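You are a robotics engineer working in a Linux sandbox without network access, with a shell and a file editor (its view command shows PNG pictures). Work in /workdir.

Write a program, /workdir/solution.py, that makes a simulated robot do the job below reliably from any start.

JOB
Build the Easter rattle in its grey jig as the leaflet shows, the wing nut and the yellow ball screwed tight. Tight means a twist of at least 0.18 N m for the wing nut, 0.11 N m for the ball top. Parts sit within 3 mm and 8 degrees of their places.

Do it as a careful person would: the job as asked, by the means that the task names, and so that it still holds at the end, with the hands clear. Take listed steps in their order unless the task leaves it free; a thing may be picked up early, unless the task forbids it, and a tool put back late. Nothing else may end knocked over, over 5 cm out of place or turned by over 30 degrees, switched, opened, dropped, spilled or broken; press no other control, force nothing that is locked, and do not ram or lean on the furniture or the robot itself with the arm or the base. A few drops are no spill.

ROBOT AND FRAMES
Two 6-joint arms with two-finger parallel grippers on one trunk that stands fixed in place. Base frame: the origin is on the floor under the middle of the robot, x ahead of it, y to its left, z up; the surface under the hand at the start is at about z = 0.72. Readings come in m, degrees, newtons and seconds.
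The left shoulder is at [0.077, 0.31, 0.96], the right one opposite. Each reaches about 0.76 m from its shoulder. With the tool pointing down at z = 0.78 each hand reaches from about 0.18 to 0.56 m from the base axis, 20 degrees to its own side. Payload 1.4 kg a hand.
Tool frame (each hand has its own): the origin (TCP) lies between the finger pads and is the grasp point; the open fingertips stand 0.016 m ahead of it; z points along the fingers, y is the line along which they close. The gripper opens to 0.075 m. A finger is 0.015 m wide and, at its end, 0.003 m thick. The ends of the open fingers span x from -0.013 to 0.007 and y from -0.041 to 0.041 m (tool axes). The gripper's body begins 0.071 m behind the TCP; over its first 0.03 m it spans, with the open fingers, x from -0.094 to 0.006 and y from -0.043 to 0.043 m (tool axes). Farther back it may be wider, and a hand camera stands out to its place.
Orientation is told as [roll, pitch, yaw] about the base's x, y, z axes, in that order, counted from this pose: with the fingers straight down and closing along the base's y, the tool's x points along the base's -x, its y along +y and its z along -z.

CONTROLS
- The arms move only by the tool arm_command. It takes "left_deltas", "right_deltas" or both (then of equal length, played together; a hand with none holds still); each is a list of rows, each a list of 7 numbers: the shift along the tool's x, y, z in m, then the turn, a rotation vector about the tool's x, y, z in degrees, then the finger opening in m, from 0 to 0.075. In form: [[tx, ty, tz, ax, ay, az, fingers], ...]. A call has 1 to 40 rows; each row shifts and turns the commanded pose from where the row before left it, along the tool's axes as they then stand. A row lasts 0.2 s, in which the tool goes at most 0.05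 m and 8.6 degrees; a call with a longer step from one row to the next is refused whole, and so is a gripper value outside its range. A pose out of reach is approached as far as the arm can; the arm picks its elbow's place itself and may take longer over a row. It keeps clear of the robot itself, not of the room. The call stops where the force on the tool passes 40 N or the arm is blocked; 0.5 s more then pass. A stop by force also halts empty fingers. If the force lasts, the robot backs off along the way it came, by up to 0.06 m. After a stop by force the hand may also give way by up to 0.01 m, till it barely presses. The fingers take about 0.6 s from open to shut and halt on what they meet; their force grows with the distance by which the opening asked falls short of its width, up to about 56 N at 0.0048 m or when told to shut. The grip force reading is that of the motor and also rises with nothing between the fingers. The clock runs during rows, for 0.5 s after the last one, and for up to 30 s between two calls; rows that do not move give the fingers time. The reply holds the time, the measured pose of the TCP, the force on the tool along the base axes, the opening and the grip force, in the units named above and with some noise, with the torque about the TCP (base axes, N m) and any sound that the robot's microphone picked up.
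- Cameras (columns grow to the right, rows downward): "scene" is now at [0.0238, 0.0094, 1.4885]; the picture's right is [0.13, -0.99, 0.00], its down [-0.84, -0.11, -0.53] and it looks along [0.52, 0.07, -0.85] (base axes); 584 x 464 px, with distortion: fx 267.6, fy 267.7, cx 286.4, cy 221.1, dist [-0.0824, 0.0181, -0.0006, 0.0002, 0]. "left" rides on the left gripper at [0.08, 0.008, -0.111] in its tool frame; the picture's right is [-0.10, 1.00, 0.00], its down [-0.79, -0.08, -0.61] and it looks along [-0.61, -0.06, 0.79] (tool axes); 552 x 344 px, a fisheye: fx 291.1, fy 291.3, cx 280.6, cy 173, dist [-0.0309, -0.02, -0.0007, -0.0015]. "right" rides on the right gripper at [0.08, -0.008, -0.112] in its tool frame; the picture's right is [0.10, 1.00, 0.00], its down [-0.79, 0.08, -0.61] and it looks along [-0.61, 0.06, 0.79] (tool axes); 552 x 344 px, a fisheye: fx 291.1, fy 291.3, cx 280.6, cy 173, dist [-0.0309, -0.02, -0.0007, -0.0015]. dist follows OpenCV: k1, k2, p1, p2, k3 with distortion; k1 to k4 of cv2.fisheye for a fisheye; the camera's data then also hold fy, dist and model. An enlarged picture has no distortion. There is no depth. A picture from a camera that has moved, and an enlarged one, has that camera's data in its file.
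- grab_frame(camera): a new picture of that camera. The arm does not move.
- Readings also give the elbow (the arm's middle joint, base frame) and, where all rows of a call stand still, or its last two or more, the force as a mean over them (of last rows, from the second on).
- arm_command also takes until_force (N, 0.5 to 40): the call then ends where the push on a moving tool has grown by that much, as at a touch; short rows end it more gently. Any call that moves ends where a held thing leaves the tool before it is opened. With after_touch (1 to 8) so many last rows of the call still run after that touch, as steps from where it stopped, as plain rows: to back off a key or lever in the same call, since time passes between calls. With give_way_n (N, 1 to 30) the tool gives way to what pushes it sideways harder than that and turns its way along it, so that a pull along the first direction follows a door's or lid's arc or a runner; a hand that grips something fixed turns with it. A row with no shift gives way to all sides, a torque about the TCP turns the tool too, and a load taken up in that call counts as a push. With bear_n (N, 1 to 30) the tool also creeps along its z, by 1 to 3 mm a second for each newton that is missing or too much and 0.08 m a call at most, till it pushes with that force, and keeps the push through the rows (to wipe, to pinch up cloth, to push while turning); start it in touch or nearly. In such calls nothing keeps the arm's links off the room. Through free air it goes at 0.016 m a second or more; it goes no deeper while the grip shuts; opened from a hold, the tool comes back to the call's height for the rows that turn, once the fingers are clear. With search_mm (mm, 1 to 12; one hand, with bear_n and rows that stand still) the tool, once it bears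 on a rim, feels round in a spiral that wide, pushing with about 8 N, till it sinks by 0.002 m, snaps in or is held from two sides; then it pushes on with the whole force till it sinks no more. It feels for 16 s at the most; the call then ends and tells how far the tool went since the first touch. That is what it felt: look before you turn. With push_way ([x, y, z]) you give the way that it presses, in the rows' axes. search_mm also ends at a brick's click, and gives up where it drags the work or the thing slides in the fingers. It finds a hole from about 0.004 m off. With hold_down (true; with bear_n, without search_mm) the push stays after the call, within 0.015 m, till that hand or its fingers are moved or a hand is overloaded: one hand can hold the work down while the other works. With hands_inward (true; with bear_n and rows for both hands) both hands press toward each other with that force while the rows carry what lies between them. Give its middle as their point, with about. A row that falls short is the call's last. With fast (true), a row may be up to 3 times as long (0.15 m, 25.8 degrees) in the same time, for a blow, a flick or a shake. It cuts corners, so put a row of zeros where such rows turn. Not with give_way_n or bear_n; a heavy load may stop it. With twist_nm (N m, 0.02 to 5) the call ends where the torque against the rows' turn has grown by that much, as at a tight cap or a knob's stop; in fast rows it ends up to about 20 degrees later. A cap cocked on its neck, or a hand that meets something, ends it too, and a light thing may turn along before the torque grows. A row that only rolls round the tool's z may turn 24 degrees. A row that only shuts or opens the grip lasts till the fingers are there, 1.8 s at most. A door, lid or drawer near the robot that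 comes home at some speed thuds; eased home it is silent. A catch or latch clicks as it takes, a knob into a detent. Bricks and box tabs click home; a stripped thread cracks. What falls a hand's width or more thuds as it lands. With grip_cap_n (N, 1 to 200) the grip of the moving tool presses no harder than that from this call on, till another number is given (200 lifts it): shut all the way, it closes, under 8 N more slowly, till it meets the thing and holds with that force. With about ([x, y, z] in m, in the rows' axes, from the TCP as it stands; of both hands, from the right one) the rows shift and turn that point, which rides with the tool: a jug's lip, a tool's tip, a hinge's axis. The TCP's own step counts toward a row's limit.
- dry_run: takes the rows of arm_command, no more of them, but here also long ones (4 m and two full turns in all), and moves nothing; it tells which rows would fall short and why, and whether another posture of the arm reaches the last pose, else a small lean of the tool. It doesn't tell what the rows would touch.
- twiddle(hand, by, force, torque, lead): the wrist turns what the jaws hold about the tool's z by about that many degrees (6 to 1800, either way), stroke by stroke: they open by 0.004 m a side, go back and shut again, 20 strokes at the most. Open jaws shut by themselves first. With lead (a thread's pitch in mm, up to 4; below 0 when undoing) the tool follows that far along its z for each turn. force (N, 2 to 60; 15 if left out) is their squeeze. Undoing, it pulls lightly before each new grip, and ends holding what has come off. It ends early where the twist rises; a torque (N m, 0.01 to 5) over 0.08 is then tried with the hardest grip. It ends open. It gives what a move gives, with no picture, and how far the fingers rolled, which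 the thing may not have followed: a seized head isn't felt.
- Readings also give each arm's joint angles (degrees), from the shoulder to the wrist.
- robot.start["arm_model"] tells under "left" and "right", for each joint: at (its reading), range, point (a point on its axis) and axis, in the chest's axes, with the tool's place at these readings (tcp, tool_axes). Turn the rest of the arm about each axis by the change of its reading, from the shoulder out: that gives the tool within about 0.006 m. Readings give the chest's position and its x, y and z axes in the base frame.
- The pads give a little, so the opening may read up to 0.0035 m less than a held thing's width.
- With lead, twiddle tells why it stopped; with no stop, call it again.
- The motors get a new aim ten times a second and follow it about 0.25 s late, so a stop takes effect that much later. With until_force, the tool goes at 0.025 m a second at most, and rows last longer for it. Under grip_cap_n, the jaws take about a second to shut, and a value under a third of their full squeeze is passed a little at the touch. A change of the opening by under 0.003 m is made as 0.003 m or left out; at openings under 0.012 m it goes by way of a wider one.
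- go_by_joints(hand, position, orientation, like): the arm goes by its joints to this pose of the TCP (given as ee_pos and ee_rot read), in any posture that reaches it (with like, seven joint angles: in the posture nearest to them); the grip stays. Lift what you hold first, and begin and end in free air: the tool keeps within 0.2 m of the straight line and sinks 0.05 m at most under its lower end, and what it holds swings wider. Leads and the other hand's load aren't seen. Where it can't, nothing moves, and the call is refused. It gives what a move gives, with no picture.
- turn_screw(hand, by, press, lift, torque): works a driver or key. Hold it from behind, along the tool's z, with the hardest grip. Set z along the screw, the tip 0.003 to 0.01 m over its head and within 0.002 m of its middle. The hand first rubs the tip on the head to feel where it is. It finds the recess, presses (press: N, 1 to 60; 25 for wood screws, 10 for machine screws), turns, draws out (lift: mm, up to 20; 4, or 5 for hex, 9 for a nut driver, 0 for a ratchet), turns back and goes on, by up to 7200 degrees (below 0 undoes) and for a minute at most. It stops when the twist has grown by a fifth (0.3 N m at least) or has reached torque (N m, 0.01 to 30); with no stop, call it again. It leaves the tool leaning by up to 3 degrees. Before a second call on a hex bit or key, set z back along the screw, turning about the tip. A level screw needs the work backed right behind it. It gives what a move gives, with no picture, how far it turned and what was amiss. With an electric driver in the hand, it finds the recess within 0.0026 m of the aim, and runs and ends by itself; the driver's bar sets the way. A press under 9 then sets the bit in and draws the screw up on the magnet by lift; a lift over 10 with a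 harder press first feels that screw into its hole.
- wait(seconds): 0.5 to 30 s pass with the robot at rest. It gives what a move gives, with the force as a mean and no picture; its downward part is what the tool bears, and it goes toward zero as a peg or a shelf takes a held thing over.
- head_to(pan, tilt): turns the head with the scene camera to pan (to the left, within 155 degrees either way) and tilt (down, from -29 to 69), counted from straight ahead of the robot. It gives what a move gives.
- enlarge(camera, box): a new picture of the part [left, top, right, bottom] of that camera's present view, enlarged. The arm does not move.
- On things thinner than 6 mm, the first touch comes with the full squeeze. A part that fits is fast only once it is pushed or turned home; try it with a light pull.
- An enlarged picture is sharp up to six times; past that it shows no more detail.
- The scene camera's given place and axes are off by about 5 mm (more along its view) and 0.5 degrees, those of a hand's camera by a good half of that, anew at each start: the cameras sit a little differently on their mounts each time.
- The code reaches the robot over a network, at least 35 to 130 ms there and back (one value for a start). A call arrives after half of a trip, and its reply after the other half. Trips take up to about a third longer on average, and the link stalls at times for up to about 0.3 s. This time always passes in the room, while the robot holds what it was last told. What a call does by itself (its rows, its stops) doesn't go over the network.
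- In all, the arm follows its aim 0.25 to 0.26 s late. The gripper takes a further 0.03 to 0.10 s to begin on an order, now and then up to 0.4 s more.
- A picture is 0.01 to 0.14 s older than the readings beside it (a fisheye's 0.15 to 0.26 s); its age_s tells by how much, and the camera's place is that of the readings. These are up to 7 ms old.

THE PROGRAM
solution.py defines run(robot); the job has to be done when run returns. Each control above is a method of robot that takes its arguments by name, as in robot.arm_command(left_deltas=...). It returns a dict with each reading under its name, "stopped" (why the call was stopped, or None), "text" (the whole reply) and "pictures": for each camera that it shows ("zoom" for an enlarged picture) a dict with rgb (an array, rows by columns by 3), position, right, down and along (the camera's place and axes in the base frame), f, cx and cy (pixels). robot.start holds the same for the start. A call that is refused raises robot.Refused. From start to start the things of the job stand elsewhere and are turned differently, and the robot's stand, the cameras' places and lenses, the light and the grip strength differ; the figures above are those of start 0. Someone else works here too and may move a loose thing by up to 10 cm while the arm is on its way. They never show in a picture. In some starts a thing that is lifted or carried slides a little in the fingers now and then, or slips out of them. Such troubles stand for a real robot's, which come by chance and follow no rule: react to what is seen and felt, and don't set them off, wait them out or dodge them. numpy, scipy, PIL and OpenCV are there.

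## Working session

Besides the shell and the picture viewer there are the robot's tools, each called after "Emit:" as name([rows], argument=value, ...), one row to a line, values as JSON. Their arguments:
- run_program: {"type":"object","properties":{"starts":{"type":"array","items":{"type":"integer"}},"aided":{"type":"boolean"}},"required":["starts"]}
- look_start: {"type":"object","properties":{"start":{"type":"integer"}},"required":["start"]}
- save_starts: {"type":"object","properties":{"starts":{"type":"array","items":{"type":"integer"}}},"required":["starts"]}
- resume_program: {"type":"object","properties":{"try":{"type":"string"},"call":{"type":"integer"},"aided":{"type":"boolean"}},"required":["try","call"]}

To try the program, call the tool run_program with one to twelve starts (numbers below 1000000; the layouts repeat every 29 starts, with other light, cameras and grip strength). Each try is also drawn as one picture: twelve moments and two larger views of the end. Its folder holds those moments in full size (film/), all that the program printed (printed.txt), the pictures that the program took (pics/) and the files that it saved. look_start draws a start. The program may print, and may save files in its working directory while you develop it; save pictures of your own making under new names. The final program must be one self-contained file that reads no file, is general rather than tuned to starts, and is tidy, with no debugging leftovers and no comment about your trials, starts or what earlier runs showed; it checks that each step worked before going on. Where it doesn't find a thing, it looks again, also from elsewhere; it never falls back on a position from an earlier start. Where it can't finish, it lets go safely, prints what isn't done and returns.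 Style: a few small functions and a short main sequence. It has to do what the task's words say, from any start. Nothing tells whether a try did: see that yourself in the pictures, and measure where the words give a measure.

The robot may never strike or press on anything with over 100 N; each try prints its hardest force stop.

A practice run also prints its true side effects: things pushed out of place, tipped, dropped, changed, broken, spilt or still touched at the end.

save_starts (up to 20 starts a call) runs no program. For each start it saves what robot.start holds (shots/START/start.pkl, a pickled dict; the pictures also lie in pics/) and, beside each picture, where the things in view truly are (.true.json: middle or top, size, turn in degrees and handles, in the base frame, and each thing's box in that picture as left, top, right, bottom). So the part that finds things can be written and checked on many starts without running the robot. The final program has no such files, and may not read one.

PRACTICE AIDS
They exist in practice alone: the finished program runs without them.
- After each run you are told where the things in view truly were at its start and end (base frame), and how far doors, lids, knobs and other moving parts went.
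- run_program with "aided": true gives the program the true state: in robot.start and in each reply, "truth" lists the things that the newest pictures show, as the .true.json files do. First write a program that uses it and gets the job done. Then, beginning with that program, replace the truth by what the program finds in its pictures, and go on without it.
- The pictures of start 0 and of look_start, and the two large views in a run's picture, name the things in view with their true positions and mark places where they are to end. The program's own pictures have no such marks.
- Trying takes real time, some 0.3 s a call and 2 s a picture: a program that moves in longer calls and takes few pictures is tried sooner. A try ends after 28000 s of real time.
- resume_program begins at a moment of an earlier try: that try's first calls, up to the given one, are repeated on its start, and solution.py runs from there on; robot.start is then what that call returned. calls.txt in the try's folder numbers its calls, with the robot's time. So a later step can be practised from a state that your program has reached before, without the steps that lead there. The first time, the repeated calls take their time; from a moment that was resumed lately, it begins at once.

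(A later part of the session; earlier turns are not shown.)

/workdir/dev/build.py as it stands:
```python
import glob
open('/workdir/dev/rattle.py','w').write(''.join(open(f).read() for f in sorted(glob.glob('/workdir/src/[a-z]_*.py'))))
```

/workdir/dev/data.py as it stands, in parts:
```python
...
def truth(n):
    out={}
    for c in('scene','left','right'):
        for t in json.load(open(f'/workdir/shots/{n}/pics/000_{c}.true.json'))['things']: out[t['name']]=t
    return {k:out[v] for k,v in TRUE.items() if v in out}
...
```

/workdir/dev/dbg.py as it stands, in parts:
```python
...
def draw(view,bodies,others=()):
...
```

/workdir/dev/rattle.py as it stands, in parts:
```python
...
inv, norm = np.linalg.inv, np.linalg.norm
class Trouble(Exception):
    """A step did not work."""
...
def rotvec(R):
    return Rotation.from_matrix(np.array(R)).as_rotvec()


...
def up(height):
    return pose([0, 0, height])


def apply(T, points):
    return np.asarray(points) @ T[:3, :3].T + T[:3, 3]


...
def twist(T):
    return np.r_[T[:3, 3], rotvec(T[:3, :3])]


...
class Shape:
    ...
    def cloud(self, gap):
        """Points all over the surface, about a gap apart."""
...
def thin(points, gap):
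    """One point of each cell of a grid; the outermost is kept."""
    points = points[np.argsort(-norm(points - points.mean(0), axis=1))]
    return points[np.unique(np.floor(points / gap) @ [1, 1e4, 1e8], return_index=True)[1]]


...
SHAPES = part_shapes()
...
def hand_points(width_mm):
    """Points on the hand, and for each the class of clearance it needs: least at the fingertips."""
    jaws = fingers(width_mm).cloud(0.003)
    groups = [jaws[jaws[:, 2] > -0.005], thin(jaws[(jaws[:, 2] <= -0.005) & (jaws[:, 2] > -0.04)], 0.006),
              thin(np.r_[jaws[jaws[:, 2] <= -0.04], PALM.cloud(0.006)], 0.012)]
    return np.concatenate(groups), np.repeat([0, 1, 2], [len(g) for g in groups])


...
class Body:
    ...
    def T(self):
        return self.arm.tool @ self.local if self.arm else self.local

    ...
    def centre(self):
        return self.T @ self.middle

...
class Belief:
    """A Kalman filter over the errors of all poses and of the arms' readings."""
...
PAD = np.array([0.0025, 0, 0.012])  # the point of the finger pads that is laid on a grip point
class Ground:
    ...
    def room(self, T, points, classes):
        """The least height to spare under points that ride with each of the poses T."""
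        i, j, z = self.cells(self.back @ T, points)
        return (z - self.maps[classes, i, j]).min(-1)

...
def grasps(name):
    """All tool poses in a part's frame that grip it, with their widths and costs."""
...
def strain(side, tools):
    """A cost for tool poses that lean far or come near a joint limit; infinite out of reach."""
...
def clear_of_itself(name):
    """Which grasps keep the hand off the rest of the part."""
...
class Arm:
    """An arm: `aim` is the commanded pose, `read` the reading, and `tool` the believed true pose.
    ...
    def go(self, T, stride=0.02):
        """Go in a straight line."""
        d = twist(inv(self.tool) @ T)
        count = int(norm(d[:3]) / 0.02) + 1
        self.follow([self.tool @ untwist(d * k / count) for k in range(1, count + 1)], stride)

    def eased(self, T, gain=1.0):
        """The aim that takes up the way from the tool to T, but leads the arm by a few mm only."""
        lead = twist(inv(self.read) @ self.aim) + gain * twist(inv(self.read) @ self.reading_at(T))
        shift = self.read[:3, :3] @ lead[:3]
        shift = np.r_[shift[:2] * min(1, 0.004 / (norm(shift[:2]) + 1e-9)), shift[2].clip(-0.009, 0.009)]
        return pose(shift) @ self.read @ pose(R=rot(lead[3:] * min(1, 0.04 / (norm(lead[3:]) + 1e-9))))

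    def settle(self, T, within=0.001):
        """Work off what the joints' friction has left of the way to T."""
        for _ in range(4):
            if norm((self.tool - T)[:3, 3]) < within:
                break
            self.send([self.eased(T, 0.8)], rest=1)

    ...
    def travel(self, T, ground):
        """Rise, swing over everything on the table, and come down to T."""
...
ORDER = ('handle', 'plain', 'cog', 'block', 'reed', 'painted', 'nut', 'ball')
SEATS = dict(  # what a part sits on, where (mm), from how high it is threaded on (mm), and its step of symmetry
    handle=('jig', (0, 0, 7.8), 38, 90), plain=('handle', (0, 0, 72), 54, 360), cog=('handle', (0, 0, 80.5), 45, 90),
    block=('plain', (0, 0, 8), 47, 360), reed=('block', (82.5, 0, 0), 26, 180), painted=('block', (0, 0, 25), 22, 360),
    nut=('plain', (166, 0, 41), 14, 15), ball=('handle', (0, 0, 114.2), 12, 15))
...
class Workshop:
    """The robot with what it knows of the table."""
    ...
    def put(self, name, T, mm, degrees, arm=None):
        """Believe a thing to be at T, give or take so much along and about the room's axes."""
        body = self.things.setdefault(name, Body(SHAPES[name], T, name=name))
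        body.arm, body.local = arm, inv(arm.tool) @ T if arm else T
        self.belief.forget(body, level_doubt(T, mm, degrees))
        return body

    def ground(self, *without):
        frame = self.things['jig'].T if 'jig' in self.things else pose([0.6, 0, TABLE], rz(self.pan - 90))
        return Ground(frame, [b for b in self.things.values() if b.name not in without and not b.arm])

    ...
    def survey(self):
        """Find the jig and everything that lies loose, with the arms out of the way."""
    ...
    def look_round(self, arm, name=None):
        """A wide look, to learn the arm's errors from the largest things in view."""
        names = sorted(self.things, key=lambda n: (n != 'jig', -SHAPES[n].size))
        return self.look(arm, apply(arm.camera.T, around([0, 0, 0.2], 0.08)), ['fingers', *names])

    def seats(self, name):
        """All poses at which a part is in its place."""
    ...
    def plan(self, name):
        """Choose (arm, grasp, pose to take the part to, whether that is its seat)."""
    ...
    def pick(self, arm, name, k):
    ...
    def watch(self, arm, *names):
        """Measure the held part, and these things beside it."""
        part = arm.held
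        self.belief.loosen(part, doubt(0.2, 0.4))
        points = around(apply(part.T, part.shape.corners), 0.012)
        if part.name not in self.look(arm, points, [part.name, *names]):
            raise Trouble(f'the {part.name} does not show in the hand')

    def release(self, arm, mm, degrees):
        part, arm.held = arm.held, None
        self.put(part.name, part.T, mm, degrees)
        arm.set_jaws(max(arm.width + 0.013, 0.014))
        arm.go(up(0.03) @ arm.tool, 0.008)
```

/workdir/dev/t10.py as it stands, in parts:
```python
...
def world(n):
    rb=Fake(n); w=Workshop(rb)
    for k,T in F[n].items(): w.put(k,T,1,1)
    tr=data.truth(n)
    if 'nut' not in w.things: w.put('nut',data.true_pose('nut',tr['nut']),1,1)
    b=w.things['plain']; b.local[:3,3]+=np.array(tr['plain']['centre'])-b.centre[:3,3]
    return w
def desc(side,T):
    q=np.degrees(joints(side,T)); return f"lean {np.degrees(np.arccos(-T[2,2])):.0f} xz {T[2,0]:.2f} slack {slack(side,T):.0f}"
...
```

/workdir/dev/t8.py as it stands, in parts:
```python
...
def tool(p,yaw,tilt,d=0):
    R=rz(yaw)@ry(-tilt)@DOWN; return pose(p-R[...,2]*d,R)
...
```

```bash
cd /workdir/dev; python t10.py 4 5 6 7 8 9 10 12 13 | cut -c1-150
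```

```text
layout 4 [0.516 0.118]
   handle  right  [ 0.  0. 50.] | pick lean 45 xz -0.70 slack 35 | put lean 45 xz -0.71 slack 20 SEAT 0.8s
   plain   left   [80.  0.  4.] | pick lean 26 xz -0.43 slack 38 | put lean 25 xz -0.42 slack 26 SEAT 0.7s
   cog     left   [ 0.  0. 10.] | pick lean 30 xz -0.50 slack 36 | put lean 30 xz -0.50 slack 47 SEAT 0.2s
   block TROUBLE no grasp reaches the block
   reed    right  [ 0.  0. 17.] | pick lean 35 xz -0.57 slack 21 | put lean 35 xz -0.57 slack 19 SEAT 0.1s
   painted left   [65.  0.  4.] | pick lean 5 xz 0.09 slack 29 | put lean 5 xz 0.09 slack 0 SEAT 0.5s
   nut     left   [ 0.  0. 12.] | pick lean 20 xz 0.34 slack 17 | put lean 70 xz -0.94 slack 13 SEAT 0.1s
   ball    left   [ 0.  0. 11.] | pick lean 15 xz -0.26 slack 55 | put lean 15 xz -0.26 slack 22 SEAT 0.3s
layout 5 [0.516 0.228]
   handle  left   [ 0.  0. 50.] | pick lean 35 xz -0.57 slack 22 | put lean 35 xz -0.57 slack 54 SEAT 0.0s
   plain TROUBLE no grasp reaches the plain
   cog     left   [ 0.  0. 10.] | pick lean 50 xz -0.77 slack 16 | put lean 50 xz -0.77 slack 22 SEAT 0.1s
   block   left   [150.   0.  12.] | pick lean 0 xz 0.00 slack 50 | put lean 0 xz -0.00 slack 1 SEAT 0.0s
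   reed    right  [-15.   0.  17.] | pick lean 60 xz -0.87 slack 39 | put lean 60 xz -0.87 slack 22 SEAT 0.0s
   painted left   [80.  0.  4.] | pick lean 5 xz -0.09 slack 26 | put lean 5 xz -0.09 slack 7 SEAT 0.1s
   nut     left   [ 0.  0. 12.] | pick lean 15 xz 0.26 slack 46 | put lean 75 xz -0.97 slack 13 SEAT 0.1s
   ball    left   [ 0.  0. 11.] | pick lean 15 xz -0.26 slack 60 | put lean 15 xz -0.26 slack 32 SEAT 0.2s
layout 6 [0.51  0.123]
   handle  right  [ 0.  0. 50.] | pick lean 45 xz -0.70 slack 39 | put lean 45 xz -0.71 slack 20 SEAT 0.1s
   plain   left   [80.  0.  4.] | pick lean 28 xz -0.46 slack 5 | put lean 25 xz -0.42 slack 29 SEAT 0.1s
   cog     left   [ 0.  0. 10.] | pick lean 15 xz -0.26 slack 40 | put lean 15 xz -0.26 slack 35 SEAT 0.1s
   block   right  [150.   0.  12.] | pick lean 15 xz -0.26 slack 38 | put lean 15 xz -0.26 slack 18 [ 0.505 -0.101  0.   ] 0.9s
   block   right  [150.   0.  12.] | pick lean 30 xz -0.50 slack 16 | put lean 30 xz -0.50 slack 30 SEAT 0.0s
   reed    right  [ 0.  0. 17.] | pick lean 35 xz -0.57 slack 10 | put lean 35 xz -0.57 slack 20 SEAT 0.0s
   painted left   [80.  0.  4.] | pick lean 25 xz -0.42 slack 16 | put lean 25 xz -0.42 slack 22 SEAT 0.1s
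   nut TROUBLE no grasp reaches the nut
   ball    left   [ 0.  0. 11.] | pick lean 15 xz -0.26 slack 32 | put lean 15 xz -0.26 slack 26 SEAT 0.3s
layout 7 [0.507 0.128]
   handle  left   [ 0.  0. 58.] | pick lean 20 xz -0.34 slack 28 | put lean 20 xz -0.34 slack 32 SEAT 0.1s
   plain   left   [80.  0.  4.] | pick lean 21 xz -0.36 slack 58 | put lean 25 xz -0.42 slack 30 SEAT 0.1s
   cog     left   [ 0.  0. 10.] | pick lean 15 xz -0.26 slack 58 | put lean 15 xz -0.26 slack 35 SEAT 0.1s
   block   left   [150.   0.  12.] | pick lean 35 xz -0.57 slack 39 | put lean 35 xz -0.57 slack 28 SEAT 0.0s
   reed    right  [ 0.  0. 17.] | pick lean 35 xz -0.57 slack 39 | put lean 35 xz -0.57 slack 20 SEAT 0.0s
   painted left   [80.  0.  4.] | pick lean 10 xz 0.17 slack 41 | put lean 10 xz 0.17 slack 0 SEAT 0.1s
   nut     left   [ 0.  0. 12.] | pick lean 20 xz 0.34 slack 33 | put lean 70 xz -0.94 slack 13 SEAT 0.1s
   ball    right  [ 0.  0. 11.] | pick lean 25 xz -0.42 slack 28 | put lean 25 xz -0.42 slack 21 [ 0.12 -0.18  0.  ] 1.4s
   ball    left   [ 0.  0. 11.] | pick lean 15 xz -0.26 slack 59 | put lean 15 xz -0.26 slack 28 SEAT 0.3s
layout 8 [0.563 0.224]
   handle  left   [ 0.  0. 50.] | pick lean 30 xz -0.50 slack 24 | put lean 30 xz -0.50 slack 62 SEAT 0.0s
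   plain   left   [80.  0.  4.] | pick lean 32 xz -0.53 slack 59 | put lean 35 xz -0.57 slack 21 SEAT 0.0s
   cog     left   [ 0.  0. 10.] | pick lean 15 xz -0.26 slack 32 | put lean 15 xz -0.26 slack 28 SEAT 0.0s
   block   left   [150.   0.  18.] | pick lean 40 xz -0.64 slack 15 | put lean 40 xz -0.64 slack 17 SEAT 0.0s
   reed    left   [-15.   0.  17.] | pick lean 50 xz -0.77 slack 16 | put lean 50 xz -0.77 slack 20 SEAT 0.0s
   painted left   [80.  0.  4.] | pick lean 15 xz 0.26 slack 24 | put lean 15 xz 0.26 slack 11 SEAT 0.1s
   nut     left   [ 0.  0. 12.] | pick lean 20 xz 0.34 slack 3 | put lean 70 xz -0.94 slack 20 SEAT 0.1s
   ball TROUBLE no grasp reaches the ball
layout 9 [0.511 0.077]
   handle  right  [ 0.  0. 50.] | pick lean 34 xz -0.57 slack 27 | put lean 35 xz -0.57 slack 24 SEAT 0.1s
   plain   left   [80.  0.  6.] | pick lean 10 xz -0.17 slack 23 | put lean 10 xz -0.17 slack 13 [-0.24 -0.1   0.  ] 0.2s
   plain   left   [80.  0.  7.] | pick lean 30 xz -0.50 slack 26 | put lean 30 xz -0.50 slack 26 SEAT 0.1s
   cog     left   [ 0.  0. 10.] | pick lean 15 xz -0.26 slack 21 | put lean 15 xz -0.26 slack 30 SEAT 0.1s
   block   right  [150.   0.  12.] | pick lean 0 xz -0.00 slack 32 | put lean 0 xz -0.00 slack 1 SEAT 0.0s
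   reed    right  [ 0.  0. 17.] | pick lean 30 xz -0.50 slack 12 | put lean 30 xz -0.50 slack 24 SEAT 0.0s
   painted left   [80.  0.  4.] | pick lean 30 xz -0.50 slack 32 | put lean 30 xz -0.50 slack 21 SEAT 0.1s
   nut TROUBLE no grasp reaches the nut
   ball    left   [ 0.  0. 11.] | pick lean 20 xz -0.34 slack 24 | put lean 20 xz -0.34 slack 20 SEAT 0.2s
layout 10 [0.518 0.063]
   handle  right  [ 0.  0. 50.] | pick lean 35 xz -0.57 slack 64 | put lean 35 xz -0.57 slack 27 SEAT 0.1s
   plain TROUBLE no grasp reaches the plain
   cog     left   [ 0.  0. 10.] | pick lean 20 xz -0.34 slack 46 | put lean 20 xz -0.34 slack 38 SEAT 0.1s
   block   right  [138.   0.  12.] | pick lean 0 xz 0.00 slack 44 | put lean 0 xz -0.00 slack 0 SEAT 0.0s
   reed    right  [ 0.  0. 17.] | pick lean 10 xz -0.17 slack 33 | put lean 10 xz -0.18 slack 18 [ 0.4  -0.14  0.  ] 1.2s
   reed    right  [ 0.  0. 12.] | pick lean 30 xz -0.50 slack 19 | put lean 30 xz -0.50 slack 26 SEAT 0.0s
   painted left   [80.  0.  4.] | pick lean 35 xz -0.57 slack 13 | put lean 35 xz -0.57 slack 21 SEAT 0.1s
   nut     left   [ 0.  0. 12.] | pick lean 40 xz -0.64 slack 51 | put lean 30 xz 0.50 slack 21 [ 0.043 -0.141  0.002] 3.8s
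   nut     right  [ 0.  0. 12.] | pick lean 5 xz -0.09 slack 35 | put lean 25 xz -0.42 slack 42 SEAT 0.1s
   ball    left   [ 0.  0. 11.] | pick lean 20 xz -0.34 slack 53 | put lean 20 xz -0.34 slack 23 SEAT 0.2s
layout 12 [0.507 0.123]
   handle  left   [ 0.  0. 58.] | pick lean 25 xz -0.42 slack 30 | put lean 25 xz -0.42 slack 35 SEAT 0.0s
   plain   right  [155.   0.   7.] | pick lean 33 xz -0.54 slack 8 | put lean 35 xz -0.57 slack 25 [ 0.509 -0.1    0.   ] 0.1s
   plain   right  [95.  0.  7.] | pick lean 35 xz -0.57 slack 26 | put lean 35 xz -0.57 slack 28 SEAT 0.1s
   cog     left   [ 0.  0. 10.] | pick lean 20 xz -0.34 slack 54 | put lean 20 xz -0.34 slack 45 SEAT 0.1s
   block   left   [150.   0.  12.] | pick lean 35 xz -0.57 slack 3 | put lean 35 xz -0.57 slack 27 SEAT 0.0s
   reed    right  [ 0.  0. 17.] | pick lean 35 xz -0.57 slack 35 | put lean 35 xz -0.57 slack 22 SEAT 0.0s
   painted left   [50.  0.  4.] | pick lean 5 xz 0.09 slack 21 | put lean 5 xz 0.09 slack 1 SEAT 0.1s
   nut     left   [ 0.  0. 12.] | pick lean 20 xz 0.34 slack 40 | put lean 70 xz -0.94 slack 13 SEAT 0.1s
   ball    right  [ 0.  0. 11.] | pick lean 25 xz -0.42 slack 23 | put lean 25 xz -0.42 slack 22 [ 0.2  -0.18  0.  ] 1.4s
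   ball    left   [ 0.  0. 11.] | pick lean 15 xz -0.26 slack 51 | put lean 15 xz -0.26 slack 27 SEAT 0.3s
layout 13 [ 0.59  -0.215]
   handle  right  [ 0.  0. 58.] | pick lean 20 xz -0.33 slack 20 | put lean 20 xz -0.34 slack 25 SEAT 0.0s
   plain   right  [35.  0.  7.] | pick lean 39 xz -0.61 slack 17 | put lean 45 xz -0.71 slack 47 [-0.12 -0.18  0.  ] 0.1s
   plain   right  [50.  0.  7.] | pick lean 35 xz -0.57 slack 17 | put lean 35 xz -0.57 slack 55 [-0.04 -0.18  0.  ] 0.1s
   plain   right  [80.  0.  7.] | pick lean 25 xz -0.42 slack 23 | put lean 25 xz -0.42 slack 23 [-0.04 -0.18  0.  ] 0.1s
   plain   right  [80.  0.  7.] | pick lean 25 xz -0.42 slack 23 | put lean 25 xz -0.42 slack 44 [ 0.   -0.18  0.  ] 0.1s
   cog     right  [ 0.  0. 10.] | pick lean 20 xz -0.34 slack 32 | put lean 20 xz -0.34 slack 25 SEAT 0.0s
   block   right  [150.   0.  12.] | pick lean 15 xz -0.26 slack 37 | put lean 15 xz -0.26 slack 17 [ 0.041 -0.325  0.   ] 0.4s
   block   right  [150.   0.  12.] | pick lean 35 xz -0.57 slack 16 | put lean 35 xz -0.57 slack 30 SEAT 0.0s
   reed    right  [ 0.  0. 17.] | pick lean 20 xz -0.34 slack 28 | put lean 20 xz -0.34 slack 31 SEAT 0.0s
   painted right  [125.   0.   7.] | pick lean 40 xz -0.64 slack 18 | put lean 40 xz -0.64 slack 42 [-0.077 -0.079  0.   ] 0.1s
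   painted right  [80.  0.  6.] | pick lean 10 xz -0.17 slack 36 | put lean 10 xz -0.17 slack 36 [-0.077 -0.079  0.   ] 0.1s
   painted right  [80.  0.  6.] | pick lean 10 xz -0.17 slack 36 | put lean 10 xz -0.17 slack 36 [-0.077 -0.079  0.   ] 0.1s
   painted right  [80.  0.  6.] | pick lean 10 xz -0.17 slack 36 | put lean 10 xz -0.17 slack 37 [-0.08 -0.1   0.  ] 0.1s
   nut TROUBLE no grasp reaches the nut
   ball    right  [ 0.  0. 11.] | pick lean 25 xz -0.42 slack 25 | put lean 25 xz -0.42 slack 26 SEAT 0.2s
```

```bash
cd /workdir/dev; cat > t11.py <<'EOF'
from t10 import *
def diag(n,name):
    w=world(n)
    for k in ORDER[:ORDER.index(name)]: w.put(k,w.seats(k)[0],1,1)
    J=inv(w.things['jig'].T); T=w.things[name].T; g=w.ground(name)
    print('layout',n,name,'centre jig',apply(J,w.things[name].centre[:3,3]),'base',w.things[name].centre[:3,3],'yaw',np.degrees(np.arctan2(*(J@T)[1::-1,0])).round(),'tilt',np.degrees(np.arccos(T[2,2])).round())
    c=apply(T,thin(SHAPES[name].cloud(.002),.004))
    for o,b in w.things.items():
        if o==name: continue
        d=norm(c[:,None]-apply(b.T,thin(b.shape.cloud(.002),.004))[None],axis=2).min()
        if d<0.05: print('    near',o,round(d*1000))
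    tools,widths,own=grasps(name); ok=clear_of_itself(name)
    for s in (1,-1):
        c=np.maximum(strain(s,T@tools),strain(s,up(.04)@T@tools)); k=np.flatnonzero(np.isfinite(c)&ok)
        if not len(k): print('  side',s,'no reach'); continue
        R=[]
        for i in k:
            r=[]
            for ex in (12,1):
                P,C=hand_points(min(widths[i]+ex,75))
                r.append([g.room(T@tools[i],P[C==j],j) for j in range(3)])
            R.append(np.min(r,0))
        R=np.array(R)*1000; i=R.min(1).argmax()
        print('  side',s,len(k),'reach; admitted',(R.min(1)>0).sum(),'best room',R[i].round(1),apply(tools[k[i]],PAD),desc(s,T@tools[k[i]]))
for a in [(1,'plain'),(3,'plain'),(5,'plain'),(10,'plain'),(2,'ball'),(8,'ball'),(4,'block'),(6,'nut'),(9,'nut'),(13,'nut')]: diag(*a)
EOF
python t11.py
```

```text
layout 1 plain centre jig [-0.348 -0.035  0.031] base [0.476 0.573 0.752] yaw 50.0 tilt 23.0
    near painted 36
    near rest 1
  side 1 16 reach; admitted 0 best room [ -6.5  -3.5 -49.8] [0.155 0.    0.004] lean 72 xz -0.87 slack 10
  side -1 no reach
layout 3 plain centre jig [-0.325  0.03   0.035] base [0.608 0.489 0.756] yaw 84.0 tilt 25.0
    near painted 1
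    near rest 0
  side 1 328 reach; admitted 0 best room [-0.4 14.9 27.7] [0.095 0.    0.007] lean 31 xz -0.29 slack 14
  side -1 no reach
layout 5 plain centre jig [-0.211  0.046  0.041] base [0.561 0.439 0.761] yaw -165.0 tilt 5.0
    near painted 22
    near rest 1
  side 1 no reach
  side -1 no reach
layout 10 plain centre jig [-0.355  0.043  0.034] base [0.562 0.418 0.755] yaw -16.0 tilt 23.0
    near painted 47
    near rest 1
  side 1 188 reach; admitted 0 best room [-0.5 12.1 26.3] [0.125 0.    0.007] lean 47 xz -0.62 slack 8
  side -1 no reach
layout 2 ball centre jig [0.128 0.102 0.014] base [ 0.622 -0.048  0.734] yaw 66.0 tilt 0.0
    near jig 47
  side 1 50 reach; admitted 0 best room [  4.7  10.1 -44.3] [0.    0.    0.011] lean 70 xz -0.94 slack 9
  side -1 74 reach; admitted 0 best room [ 4.3 14.9 -0.5] [0.    0.    0.011] lean 55 xz -0.82 slack 7
layout 8 ball centre jig [0.08  0.101 0.014] base [0.663 0.144 0.734] yaw 136.0 tilt 0.0
    near jig 46
  side 1 63 reach; admitted 0 best room [  4.5  11.6 -33.5] [0.    0.    0.011] lean 65 xz -0.91 slack 8
  side -1 1 reach; admitted 0 best room [   4.9    8.4 -189. ] [0.    0.    0.011] lean 75 xz -0.97 slack 1
layout 4 block centre jig [-0.041  0.095  0.012] base [0.611 0.158 0.732] yaw 112.0 tilt 0.0
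    near jig 21
  side 1 74 reach; admitted 0 best room [ 11.8  30.1 -15.3] [0.138 0.    0.018] lean 20 xz -0.34 slack 9
  side -1 26 reach; admitted 0 best room [ 11.3  20.2 -75.9] [0.138 0.    0.018] lean 60 xz -0.87 slack 14
layout 6 nut centre jig [0.12  0.116 0.007] base [0.627 0.003 0.727] yaw 15.0 tilt 90.0
  side 1 6 reach; admitted 0 best room [   0.3   12.4 -111.5] [0.    0.    0.012] lean 50 xz -0.77 slack 16
  side -1 8 reach; admitted 0 best room [  0.3  15.2 -85.6] [0.    0.    0.012] lean 40 xz -0.64 slack 19
layout 9 nut centre jig [0.033 0.12  0.007] base [0.631 0.046 0.727] yaw -36.0 tilt 90.0
  side 1 10 reach; admitted 0 best room [  0.2  16.3 -44.7] [0.    0.    0.012] lean 35 xz -0.57 slack 18
  side -1 no reach
layout 13 nut centre jig [0.139 0.054 0.007] base [ 0.527 -0.35   0.727] yaw -120.0 tilt 90.0
    near jig 2
  side 1 no reach
  side -1 15 reach; admitted 0 best room [ -5.4 -77.7 -66.8] [0.    0.    0.012] lean 0 xz -0.00 slack 18
```

```bash
cd /workdir
cat >> src/e_task.py <<'EOF'

    def set_down(self, arm, spot):
        """Set the held part down on the table."""
        part = arm.held
        arm.travel(up(0.025) @ spot @ inv(part.local), self.ground())
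        self.look_round(arm)
        self.watch(arm)
        arm.go(up(0.002) @ spot @ inv(part.local), 0.005)
        arm.settle(up(-0.001) @ spot @ inv(part.local))
        self.release(arm, 2, 3)

    def nearest_seat(self, name, T):
        return min(self.seats(name), key=lambda seat: norm(seat[:3, :3] - T[:3, :3]))

    def thread_on(self, arm, seat):
        """Lower the held part to its seat, looking and correcting on the way."""
        part = arm.held
        entry, floor = SEATS[part.name][2] / 1000, 0
        beside = ['jig', *self.done]
        arm.travel(up(entry + 0.015) @ seat @ inv(part.local), self.ground())
        self.look_round(arm)
        height, waited = entry + 0.004, 0
        self.watch(arm, *beside)
        arm.go(up(height) @ self.nearest_seat(part.name, part.T) @ inv(part.local), 0.005)
        for _ in range(60):
            self.watch(arm, *beside)
            seat = self.nearest_seat(part.name, part.T)
            off = apply(part.T, part.shape.corners) - apply(seat, part.shape.corners)
            above, aside = off[:, 2].mean(), norm(off[:, :2], axis=1).max()
            trace('thread', part.name, above, aside, height, twist(inv(seat) @ part.T))
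            if above < floor + 0.001:
                return
            if above > height + 0.004:
                height, waited = above + 0.002, 0
            elif aside < 0.0009 or waited >= 3 or above < entry - 0.003:
                height, waited = max(height - 0.004, floor - 0.002), 0
            else:
                waited += 1
            arm.send([arm.eased(up(height) @ seat @ inv(part.local), 0.8)], rest=1)
        raise Trouble(f'the {part.name} does not go into its place')


def trace(*a):
    pass
EOF
cat > dev/wrap.py <<'EOF'
"""dev wrapper: logging, overlays, checkpoints"""
import pickle,time,os,sys,traceback
import numpy as np,cv2
import rattle as r, dbg
from rattle import *
np.set_printoptions(precision=1,suppress=True,linewidth=220)
LOG=None
class Counted:
    def __init__(s,robot,n=0): s._r=robot; s.n=n; s.start=robot.start; s.Refused=robot.Refused; s.truth={}; s.t=0
    def __getattr__(s,k):
        f=getattr(s._r,k)
        def g(**a):
            s.n+=1; x=f(**a); s.t=x.get('time_s',s.t)
            for t in (x.get('truth') or []): s.truth[t['name']]=t
            s.last=x; return x
        return g
RB=None
def log(*a):
    global LOG
    if LOG is None: LOG=open('log.txt','a',buffering=1)
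    print(f'[{RB.n} {RB.t:.0f}s]',*a,file=LOG)
def md(d): return np.r_[d[:3]*1000,np.degrees(d[3:])]
def trace(tag,*a): log(tag,*[md(x) if isinstance(x,np.ndarray) and x.shape==(6,) else round(x*1000,1) if isinstance(x,float) else x for x in a])
r.trace=trace
SC=[]
_loc=r.locate
def locate(view,body,S,others):
    x=_loc(view,body,S,others); r._last=x; return x
r.locate=locate
_meas=Belief.measure
def measure(self,view,body,others,*a,**k):
    ok=_meas(self,view,body,others,*a,**k); s,d,_=r._last
    if s: SC.append(f"{body.name}{'' if ok else '!'} {s:.2f} {norm(d[:3])*1000:.1f}/{np.degrees(norm(d[3:])):.1f}")
    return ok
Belief.measure=measure
_view=Arm.view
def view(self,points):
    v=_view(self,points); r._view=v; return v
Arm.view=view
_look=Workshop.look
def look(self,arm,points,names,*a,**k):
    SC.clear(); x=_look(self,arm,points,names,*a,**k); v=r._view
    os.makedirs('ov',exist_ok=True)
    cv2.imwrite(f'ov/{RB.n:04d}.jpg',dbg.draw(v,[*self.things.values(),arm.jaws]),[1,90])
    log('  look',f'f{v.f:.0f}','; '.join(SC)); return x
Workshop.look=look
_send=Arm.send
def send(self,aims,*a,**k):
    x=_send(self,aims,*a,**k); n=self.name; R=self.reply
    lead=np.r_[(self.aim-self.read)[:3,3]*1000,np.degrees(rotvec(self.aim[:3,:3]@self.read[:3,:3].T))]
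    log('  ',n[0],len(aims),'at',self.tool[:3,3]*1000,'lead',lead,'F',np.array(R[n+'_ft_force']),'M',np.array(R[n+'_wrist_torque'])*100,f"w{self.width*1000:.1f} g{R[n+'_grip_force']:.0f}",x or '',{k:v for k,v in k.items() if k!='rest'} or '',R.get('sound') or '')
    return x
Arm.send=send
for nm in ('survey','plan','pick','set_down','thread_on','release','park','screw','check'):
    def mk(nm,f):
        def g(self,*a,**k):
            log('==',nm,*[x if isinstance(x,(str,int,np.integer)) else getattr(x,'name','') for x in a]); return f(self,*a,**k)
        return g
    if hasattr(Workshop,nm): setattr(Workshop,nm,mk(nm,getattr(Workshop,nm)))
class P(pickle.Pickler):
    def persistent_id(s,o):
        if o is RB: return 'robot'
        if isinstance(o,Shape):
            for k,v in SHAPES.items():
                if v is o: return k
class U(pickle.Unpickler):
    def persistent_load(s,k): return RB if k=='robot' else SHAPES[k]
def save(w,tag='',**extra):
    os.makedirs('ck',exist_ok=True)
    with open(f'ck/{RB.n}.pkl','wb') as f: P(f).dump((w,extra))
    log('CHECKPOINT',RB.n,tag)
def begin(robot,ck=None):
    global RB
    RB=Counted(robot,ck[1] if ck else 0)
    if ck: return U(open(f'/workdir/runs/{ck[0]}/ck/{ck[1]}.pkl','rb')).load()
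    return Workshop(RB),{}
EOF
cat > solution.py <<'EOF'
import sys
sys.path.insert(0,'/workdir/dev')
from wrap import *
def run(robot):
    w,_=begin(robot)
    try:
        w.survey(); save(w,'survey')
        for name in ORDER[:6]:
            for hop in range(3):
                arm,k,T,seat=w.plan(name)
                w.pick(arm,name,k); save(w,'picked '+name,side=arm.side,T=T)
                if seat:
                    w.thread_on(arm,T); w.release(arm,0.7,1); w.done.append(name); break
                w.set_down(arm,T)
            save(w,'done '+name)
    except Exception: log(traceback.format_exc())
EOF
cd dev; python build.py
```

```text
(no output)
```

Emit:
run_program(starts=[7])

```text
start 7: the program ran to its end; ended at 416 s after 438 calls; force stops 0; side effects: rattle reed is still touched; picture: runs/010_start7/film.png
truly, at the start (base frame, m): rattle handle middle [0.405, -0.107, 0.789], turned -97.0 degrees; plain cheek middle [0.54, 0.39, 0.756], turned 27.0 degrees; cog wheel middle [0.379, -0.002, 0.732], turned 46.0 degrees; slotted end block middle [0.483, 0.271, 0.733], turned 2.0 degrees; wooden reed middle [0.402, -0.202, 0.753], turned -97.0 degrees; painted cheek middle [0.387, 0.42, 0.738], turned -99.0 degrees; wing nut middle [0.338, 0.211, 0.727], turned 41.0 degrees; ball top middle [0.586, -0.09, 0.734], turned 65.0 degrees; rattle parts block middle [0.377, -0.164, 0.735], turned -97.0 degrees; cheek rest middle [0.431, 0.413, 0.727], turned -99.0 degrees
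truly, at the end (base frame, m): rattle handle middle [0.515, 0.121, 0.791], turned -90.0 degrees; plain cheek middle [0.515, 0.042, 0.827], turned -90.0 degrees; cog wheel middle [0.516, 0.121, 0.821], turned -2.0 degrees; slotted end block middle [0.516, -0.027, 0.821], turned -90.0 degrees; wooden reed middle [0.505, 0.049, 0.845], turned -89.0 degrees; painted cheek middle [0.387, 0.42, 0.738], turned -99.0 degrees; wing nut middle [0.338, 0.211, 0.727], turned 41.0 degrees; ball top middle [0.586, -0.09, 0.734], turned 65.0 degrees; rattle parts block middle [0.377, -0.162, 0.735], turned -97.0 degrees; candelabrum leaflet middle [0.781, -0.14, 0.853], turned 90.0 degrees; cheek rest middle [0.431, 0.413, 0.727], turned -99.0 degrees; rattle leaflet middle [0.779, 0.31, 0.853], turned -90.0 degrees
```

```bash
cd /workdir/runs/010_start7; wc log.txt; cut -c1-200 log.txt | sed -n 1,75p
```

```text
  626 11829 61153 log.txt
[0 0s] == survey
[0 0s] == park
[1 1s]    l 1 at [ 265.3  456.5 1020.4] lead [ 0.  -0.1  0.   0.   0.   0. ] F [-0.9 -0.4  0.2] M [ 0.  1. -2.] w74.9 g0   
[2 6s]    l 12 at [179.7 518.4 970.4] lead [-0.1  1.1 -0.4 -0.  -0.2  0.1] F [-0.9 -0.8 -0.4] M [ 0.  4. -1.] w74.9 g0   
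[3 7s]    l 1 at [179.7 518.4 970.4] lead [-0.1  1.1 -0.4 -0.  -0.2  0.1] F [ 0.1 -1.7 -0.1] M [ 0. -2. -1.] w74.9 g0   
[4 8s]    r 1 at [ 250.3 -105.9 1015.9] lead [0. 0. 0. 0. 0. 0.] F [-0.4 -1.   0.4] M [-1. -3.  0.] w74.9 g0   
[5 13s]    r 21 at [ 225.  -489.7  969.2] lead [ 0.3  2.2  0.8  0.1 -0.1 -0. ] F [-0.2  0.8  0.3] M [-1.  2.  1.] w74.9 g0   
[6 14s]    r 1 at [ 225.  -489.7  969.2] lead [ 0.3  2.2  0.8  0.1 -0.1 -0. ] F [ 0.7 -0.2 -0.7] M [6. 2. 1.] w74.9 g0   
[16 14s] CHECKPOINT 16 survey
[16 14s] == plan handle
[16 14s] == pick left handle 680
[17 22s]    l 1 at [179.8 518.3 970.4] lead [-0.1  0.1  0.  -0.  -0.   0.1] F [0.1 0.2 0. ] M [0. 1. 1.] w46.1 g0   
[18 30s]    l 25 at [395.4 -99.7 908.1] lead [ 0.6 -0.3 -0.6  0.3 -0.2  0.1] F [ 1.4 -1.   0.2] M [ 4.  4. -8.] w46.1 g0   
[19 32s]    l 4 at [394.5 -98.6 835.1] lead [ 1.5 -1.5  1.   0.2 -0.4  0.1] F [ 0.9 -0.6  0.1] M [3. 7. 0.] w46.1 g0   
[20 32s]   look f413 fingers 0.55 4.7/0.3; jig 0.80 21.2/3.4; rack 0.98 0.9/0.1; reed 0.86 0.8/0.2; handle 0.49 0.4/0.6; cog 0.71 0.3/0.2; ball 0.60 0.8/0.2
[21 34s]    l 1 at [396.  -97.7 832.8] lead [-0.2 -2.3 -1.7 -0.1  0.  -0. ] F [ 0.4 -1.1  0.9] M [3. 3. 1.] w33.8 g0   
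[22 34s]   look f640 fingers 0.83 0.4/0.3; handle 0.59 1.7/0.3
[23 35s]    l 2 at [ 396.3 -100.   816.1] lead [-1.5  0.4 -5.2  0.3  0.2 -0. ] F [ 0.6 -1.3 -0.1] M [1. 2. 2.] w33.8 g0   
[24 35s]   look f576 fingers 0.83 0.4/0.0; handle 0.61 1.0/0.3
[25 37s]    l 1 at [ 394.8 -100.8  800.8] lead [-0.7  0.7 -3.9  0.4  0.3 -0.3] F [0.3 0.  1.5] M [ 1.  2. -2.] w33.8 g0   
[26 38s]    l 1 at [ 394.  -100.8  797.4] lead [-0.4  1.2 -4.3  0.6  0.1 -0.1] F [ 2.8 -3.9  1.8] M [7. 4. 1.] w33.8 g0   
[27 39s]    l 1 at [393.5 -99.8 794.7] lead [ 0.2  0.8 -2.5  0.3 -0.   0. ] F [-1.8  3.4  0. ] M [-3.  1.  3.] w33.8 g0   
[28 40s]    l 1 at [ 394.  -100.3  796. ] lead [ 0.2  1.1 -2.7  0.3 -0.   0.1] F [-2.1  2.5  0.8] M [-4.  3.  3.] w33.8 g0   
[29 41s]    l 0 at [ 394.  -100.2  795.2] lead [ 0.2  1.  -1.9  0.3  0.2  0.1] F [-3.6  5.8  0.2] M [-6. -2.  2.] w21.2 g56   
[30 43s]    l 2 at [393.2 -98.6 823.7] lead [ 0.6 -1.5  6.6 -0.5 -0.5 -0.1] F [-0.5 -0.2 -1.1] M [-2.  1.  0.] w21.2 g57   
[31 43s]   look f489 handle 0.59 0.7/0.9
[31 43s] CHECKPOINT 31 picked handle
[31 43s] == thread_on left 
[32 45s]    l 5 at [393.7 -98.6 911.3] lead [-0.2 -0.  -1.3  0.3  0.1  0.1] F [-3.3  3.7 -0.6] M [-3. -4.  1.] w21.2 g57   
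[33 49s]    l 11 at [502.8 128.6 955. ] lead [ 2.4 -0.7  4.1 -0.3 -0.5  0. ] F [-0.2 -0.2  0. ] M [ 1. -3.  1.] w21.2 g57   
[34 51s]    l 6 at [503.7 127.3 851. ] lead [ 1.6  0.6 -1.  -0.  -0.1  0.1] F [-0.2 -0.1  0.5] M [0. 4. 1.] w21.2 g57   
[35 51s]   look f413 fingers 0.51 0.4/0.1; jig 0.83 3.4/0.5; handle 0.53 0.1/0.1
[36 51s]   look f494 handle 0.56 0.0/0.1; jig 0.87 0.3/0.2
[37 53s]    l 1 at [503.8 128.2 839.8] lead [ 1.7 -0.3 -0.8 -0.1 -0.2  0.1] F [-1.   0.7  0.2] M [ 2.  2. -1.] w21.2 g57   
[38 53s]   look f494 handle 0.56 0.0/0.0; jig 0.88 1.2/0.1
[38 53s] thread handle 42.7 2.0 42.0 [-1.6 -1.2 42.7 -0.1  0.2  0.1]
[39 54s]    l 1 at [505.3 128.  838.3] lead [ 1.7 -0.7 -0.1  0.2 -0.3 -0. ] F [-1.9  1.2  0. ] M [3. 1. 0.] w21.2 g57   
[40 54s]   look f494 handle 0.55 0.1/0.1; jig 0.88 0.3/0.1
[40 54s] thread handle 41.3 0.6 42.0 [-0.2 -0.4 41.3 -0.2 -0.2  0.2]
[41 56s]    l 1 at [507.6 126.9 837.6] lead [-0.5 -0.1 -2.5  0.4  0.1 -0.1] F [0.4 0.1 2. ] M [0. 0. 2.] w21.2 g57   
[42 56s]   look f494 handle 0.56 0.0/0.0; jig 0.87 0.6/0.1
[42 56s] thread handle 40.7 2.9 38.0 [ 0.5  2.8 40.7  0.4 -0.2  0.2]
[43 57s]    l 1 at [504.9 128.2 833.3] lead [ 0.4 -0.8 -0.3  0.2 -0.2  0.1] F [-1.7  1.2  0.1] M [1. 2. 4.] w21.2 g57   
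[44 57s]   look f494 handle 0.54 0.1/0.1; jig 0.93 0.4/0.1
[44 57s] thread handle 36.3 1.0 38.0 [-0.9 -0.5 36.3 -0.3  0.1 -0.2]
[45 58s]    l 1 at [505.3 127.5 832.2] lead [ 0.2 -0.3  1.9  0.  -0.2  0.2] F [-3.3  1.3  0.4] M [ 1. -1.  4.] w21.2 g57   
[46 58s]   look f494 handle 0.53 0.0/0.1; jig 0.91 0.1/0.0
[46 58s] thread handle 35.5 0.6 38.0 [ 0.2  0.  35.5  0.   0.2 -0.2]
[47 59s]    l 1 at [505.1 127.6 832.1] lead [ 0.4 -0.1  0.6 -0.1 -0.2  0. ] F [-1.2  0.3 -0.9] M [-8.  0. -5.] w21.2 g57   
[48 59s]   look f494 handle 0.53 0.1/0.2; jig 0.90 0.5/0.1
[48 59s] thread handle 35.4 0.6 34.0 [ 0.3 -0.5 35.4 -0.2  0.1  0.1]
[49 60s]    l 1 at [504.4 126.9 826.5] lead [ 1.3  0.6  1.8  0.  -0.   0.1] F [-6.   3.7 -0.7] M [-5. -3. -8.] w21.2 g57   
[50 60s]   look f494 handle 0.53 0.1/0.3; jig 0.91 0.3/0.0
[50 60s] thread handle 29.7 1.0 30.0 [ 0.3 -0.9 29.7 -0.2 -0.1  0.1]
[51 62s]    l 1 at [505.2 127.9 826.6] lead [ 1.2 -0.4 -1.2  0.1 -0.2 -0.1] F [-1.3  0.3 -0.7] M [ 1. -2. -2.] w21.2 g57   
[52 62s]   look f492 handle 0.51 0.1/0.1; jig 0.90 0.6/0.1
[52 62s] thread handle 29.6 1.0 26.0 [ 0.2 -0.9 29.6 -0.3 -0.1  0.1]
[53 63s]    l 1 at [504.8 127.6 820.9] lead [ 1.8 -0.4 -1.8  0.1 -0.2 -0.1] F [0.1 0.  0.5] M [2. 2. 2.] w21.2 g57   
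[54 63s]   look f492 handle 0.51 0.1/0.1; jig 0.93 0.1/0.1
[54 63s] thread handle 24.3 0.8 22.0 [ 0.  -0.8 24.3 -0.2  0.   0. ]
[55 64s]    l 1 at [505.1 127.8 815.6] lead [ 1.9 -0.6 -1.7  0.1 -0.4 -0. ] F [ 0.8 -0.2 -0.3] M [ 1.  6. -1.] w21.2 g58   
[56 64s]   look f492 handle 0.50 0.1/0.2; jig 0.91 0.4/0.0
[56 64s] thread handle 19.0 0.9 18.0 [-0.  -0.9 19.  -0.4  0.  -0. ]
[57 65s]    l 1 at [505.  127.4 810.9] lead [ 2.3 -0.5 -0.9 -0.  -0.9 -0. ] F [-1.6  1.2 -0.5] M [4. 6. 1.] w21.2 g57   
[58 65s]   look f492 handle 0.51 0.0/0.1; jig 0.91 0.3/0.1
[58 65s] thread handle 14.2 1.3 14.0 [-0.  -1.3 14.2 -0.5  0.1 -0.1]
[59 66s]    l 1 at [505.  127.4 806.2] lead [ 2.8 -0.2  0.5  0.1 -0.9  0.1] F [-0.8 -0.5  0.6] M [1. 4. 1.] w21.2 g57   
[60 66s]   look f492 handle 0.52 0.0/0.0; jig 0.86 0.3/0.1
[60 66s] thread handle 9.4 1.1 10.0 [ 0.1 -1.1  9.4 -0.2 -0.1 -0.1]
[61 68s]    l 1 at [504.5 127.4 804.7] lead [ 3.9 -0.2 -0.9  0.1 -0.9  0.2] F [ 0.  -1.3  2.2] M [2. 8. 4.] w21.2 g57   
[62 68s]   look f492 handle 0.52 0.0/0.1; jig 0.87 0.2/0.1
[62 68s] thread handle 8.1 1.1 6.0 [-0.1 -1.1  8.1 -0.2 -0.  -0.2]
[63 69s]    l 1 at [504.9 127.4 799.4] lead [ 3.9 -0.2 -0.5  0.1 -1.1  0.4] F [ 0.  -0.3  0.9] M [-4.  4. -5.] w21.2 g57   
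[64 69s]   look f492 handle 0.52 0.0/0.1; jig 0.86 0.4/0.1
[64 69s] thread handle 2.5 1.2 2.0 [-0.1 -1.1  2.5 -0.3 -0.  -0.2]
```

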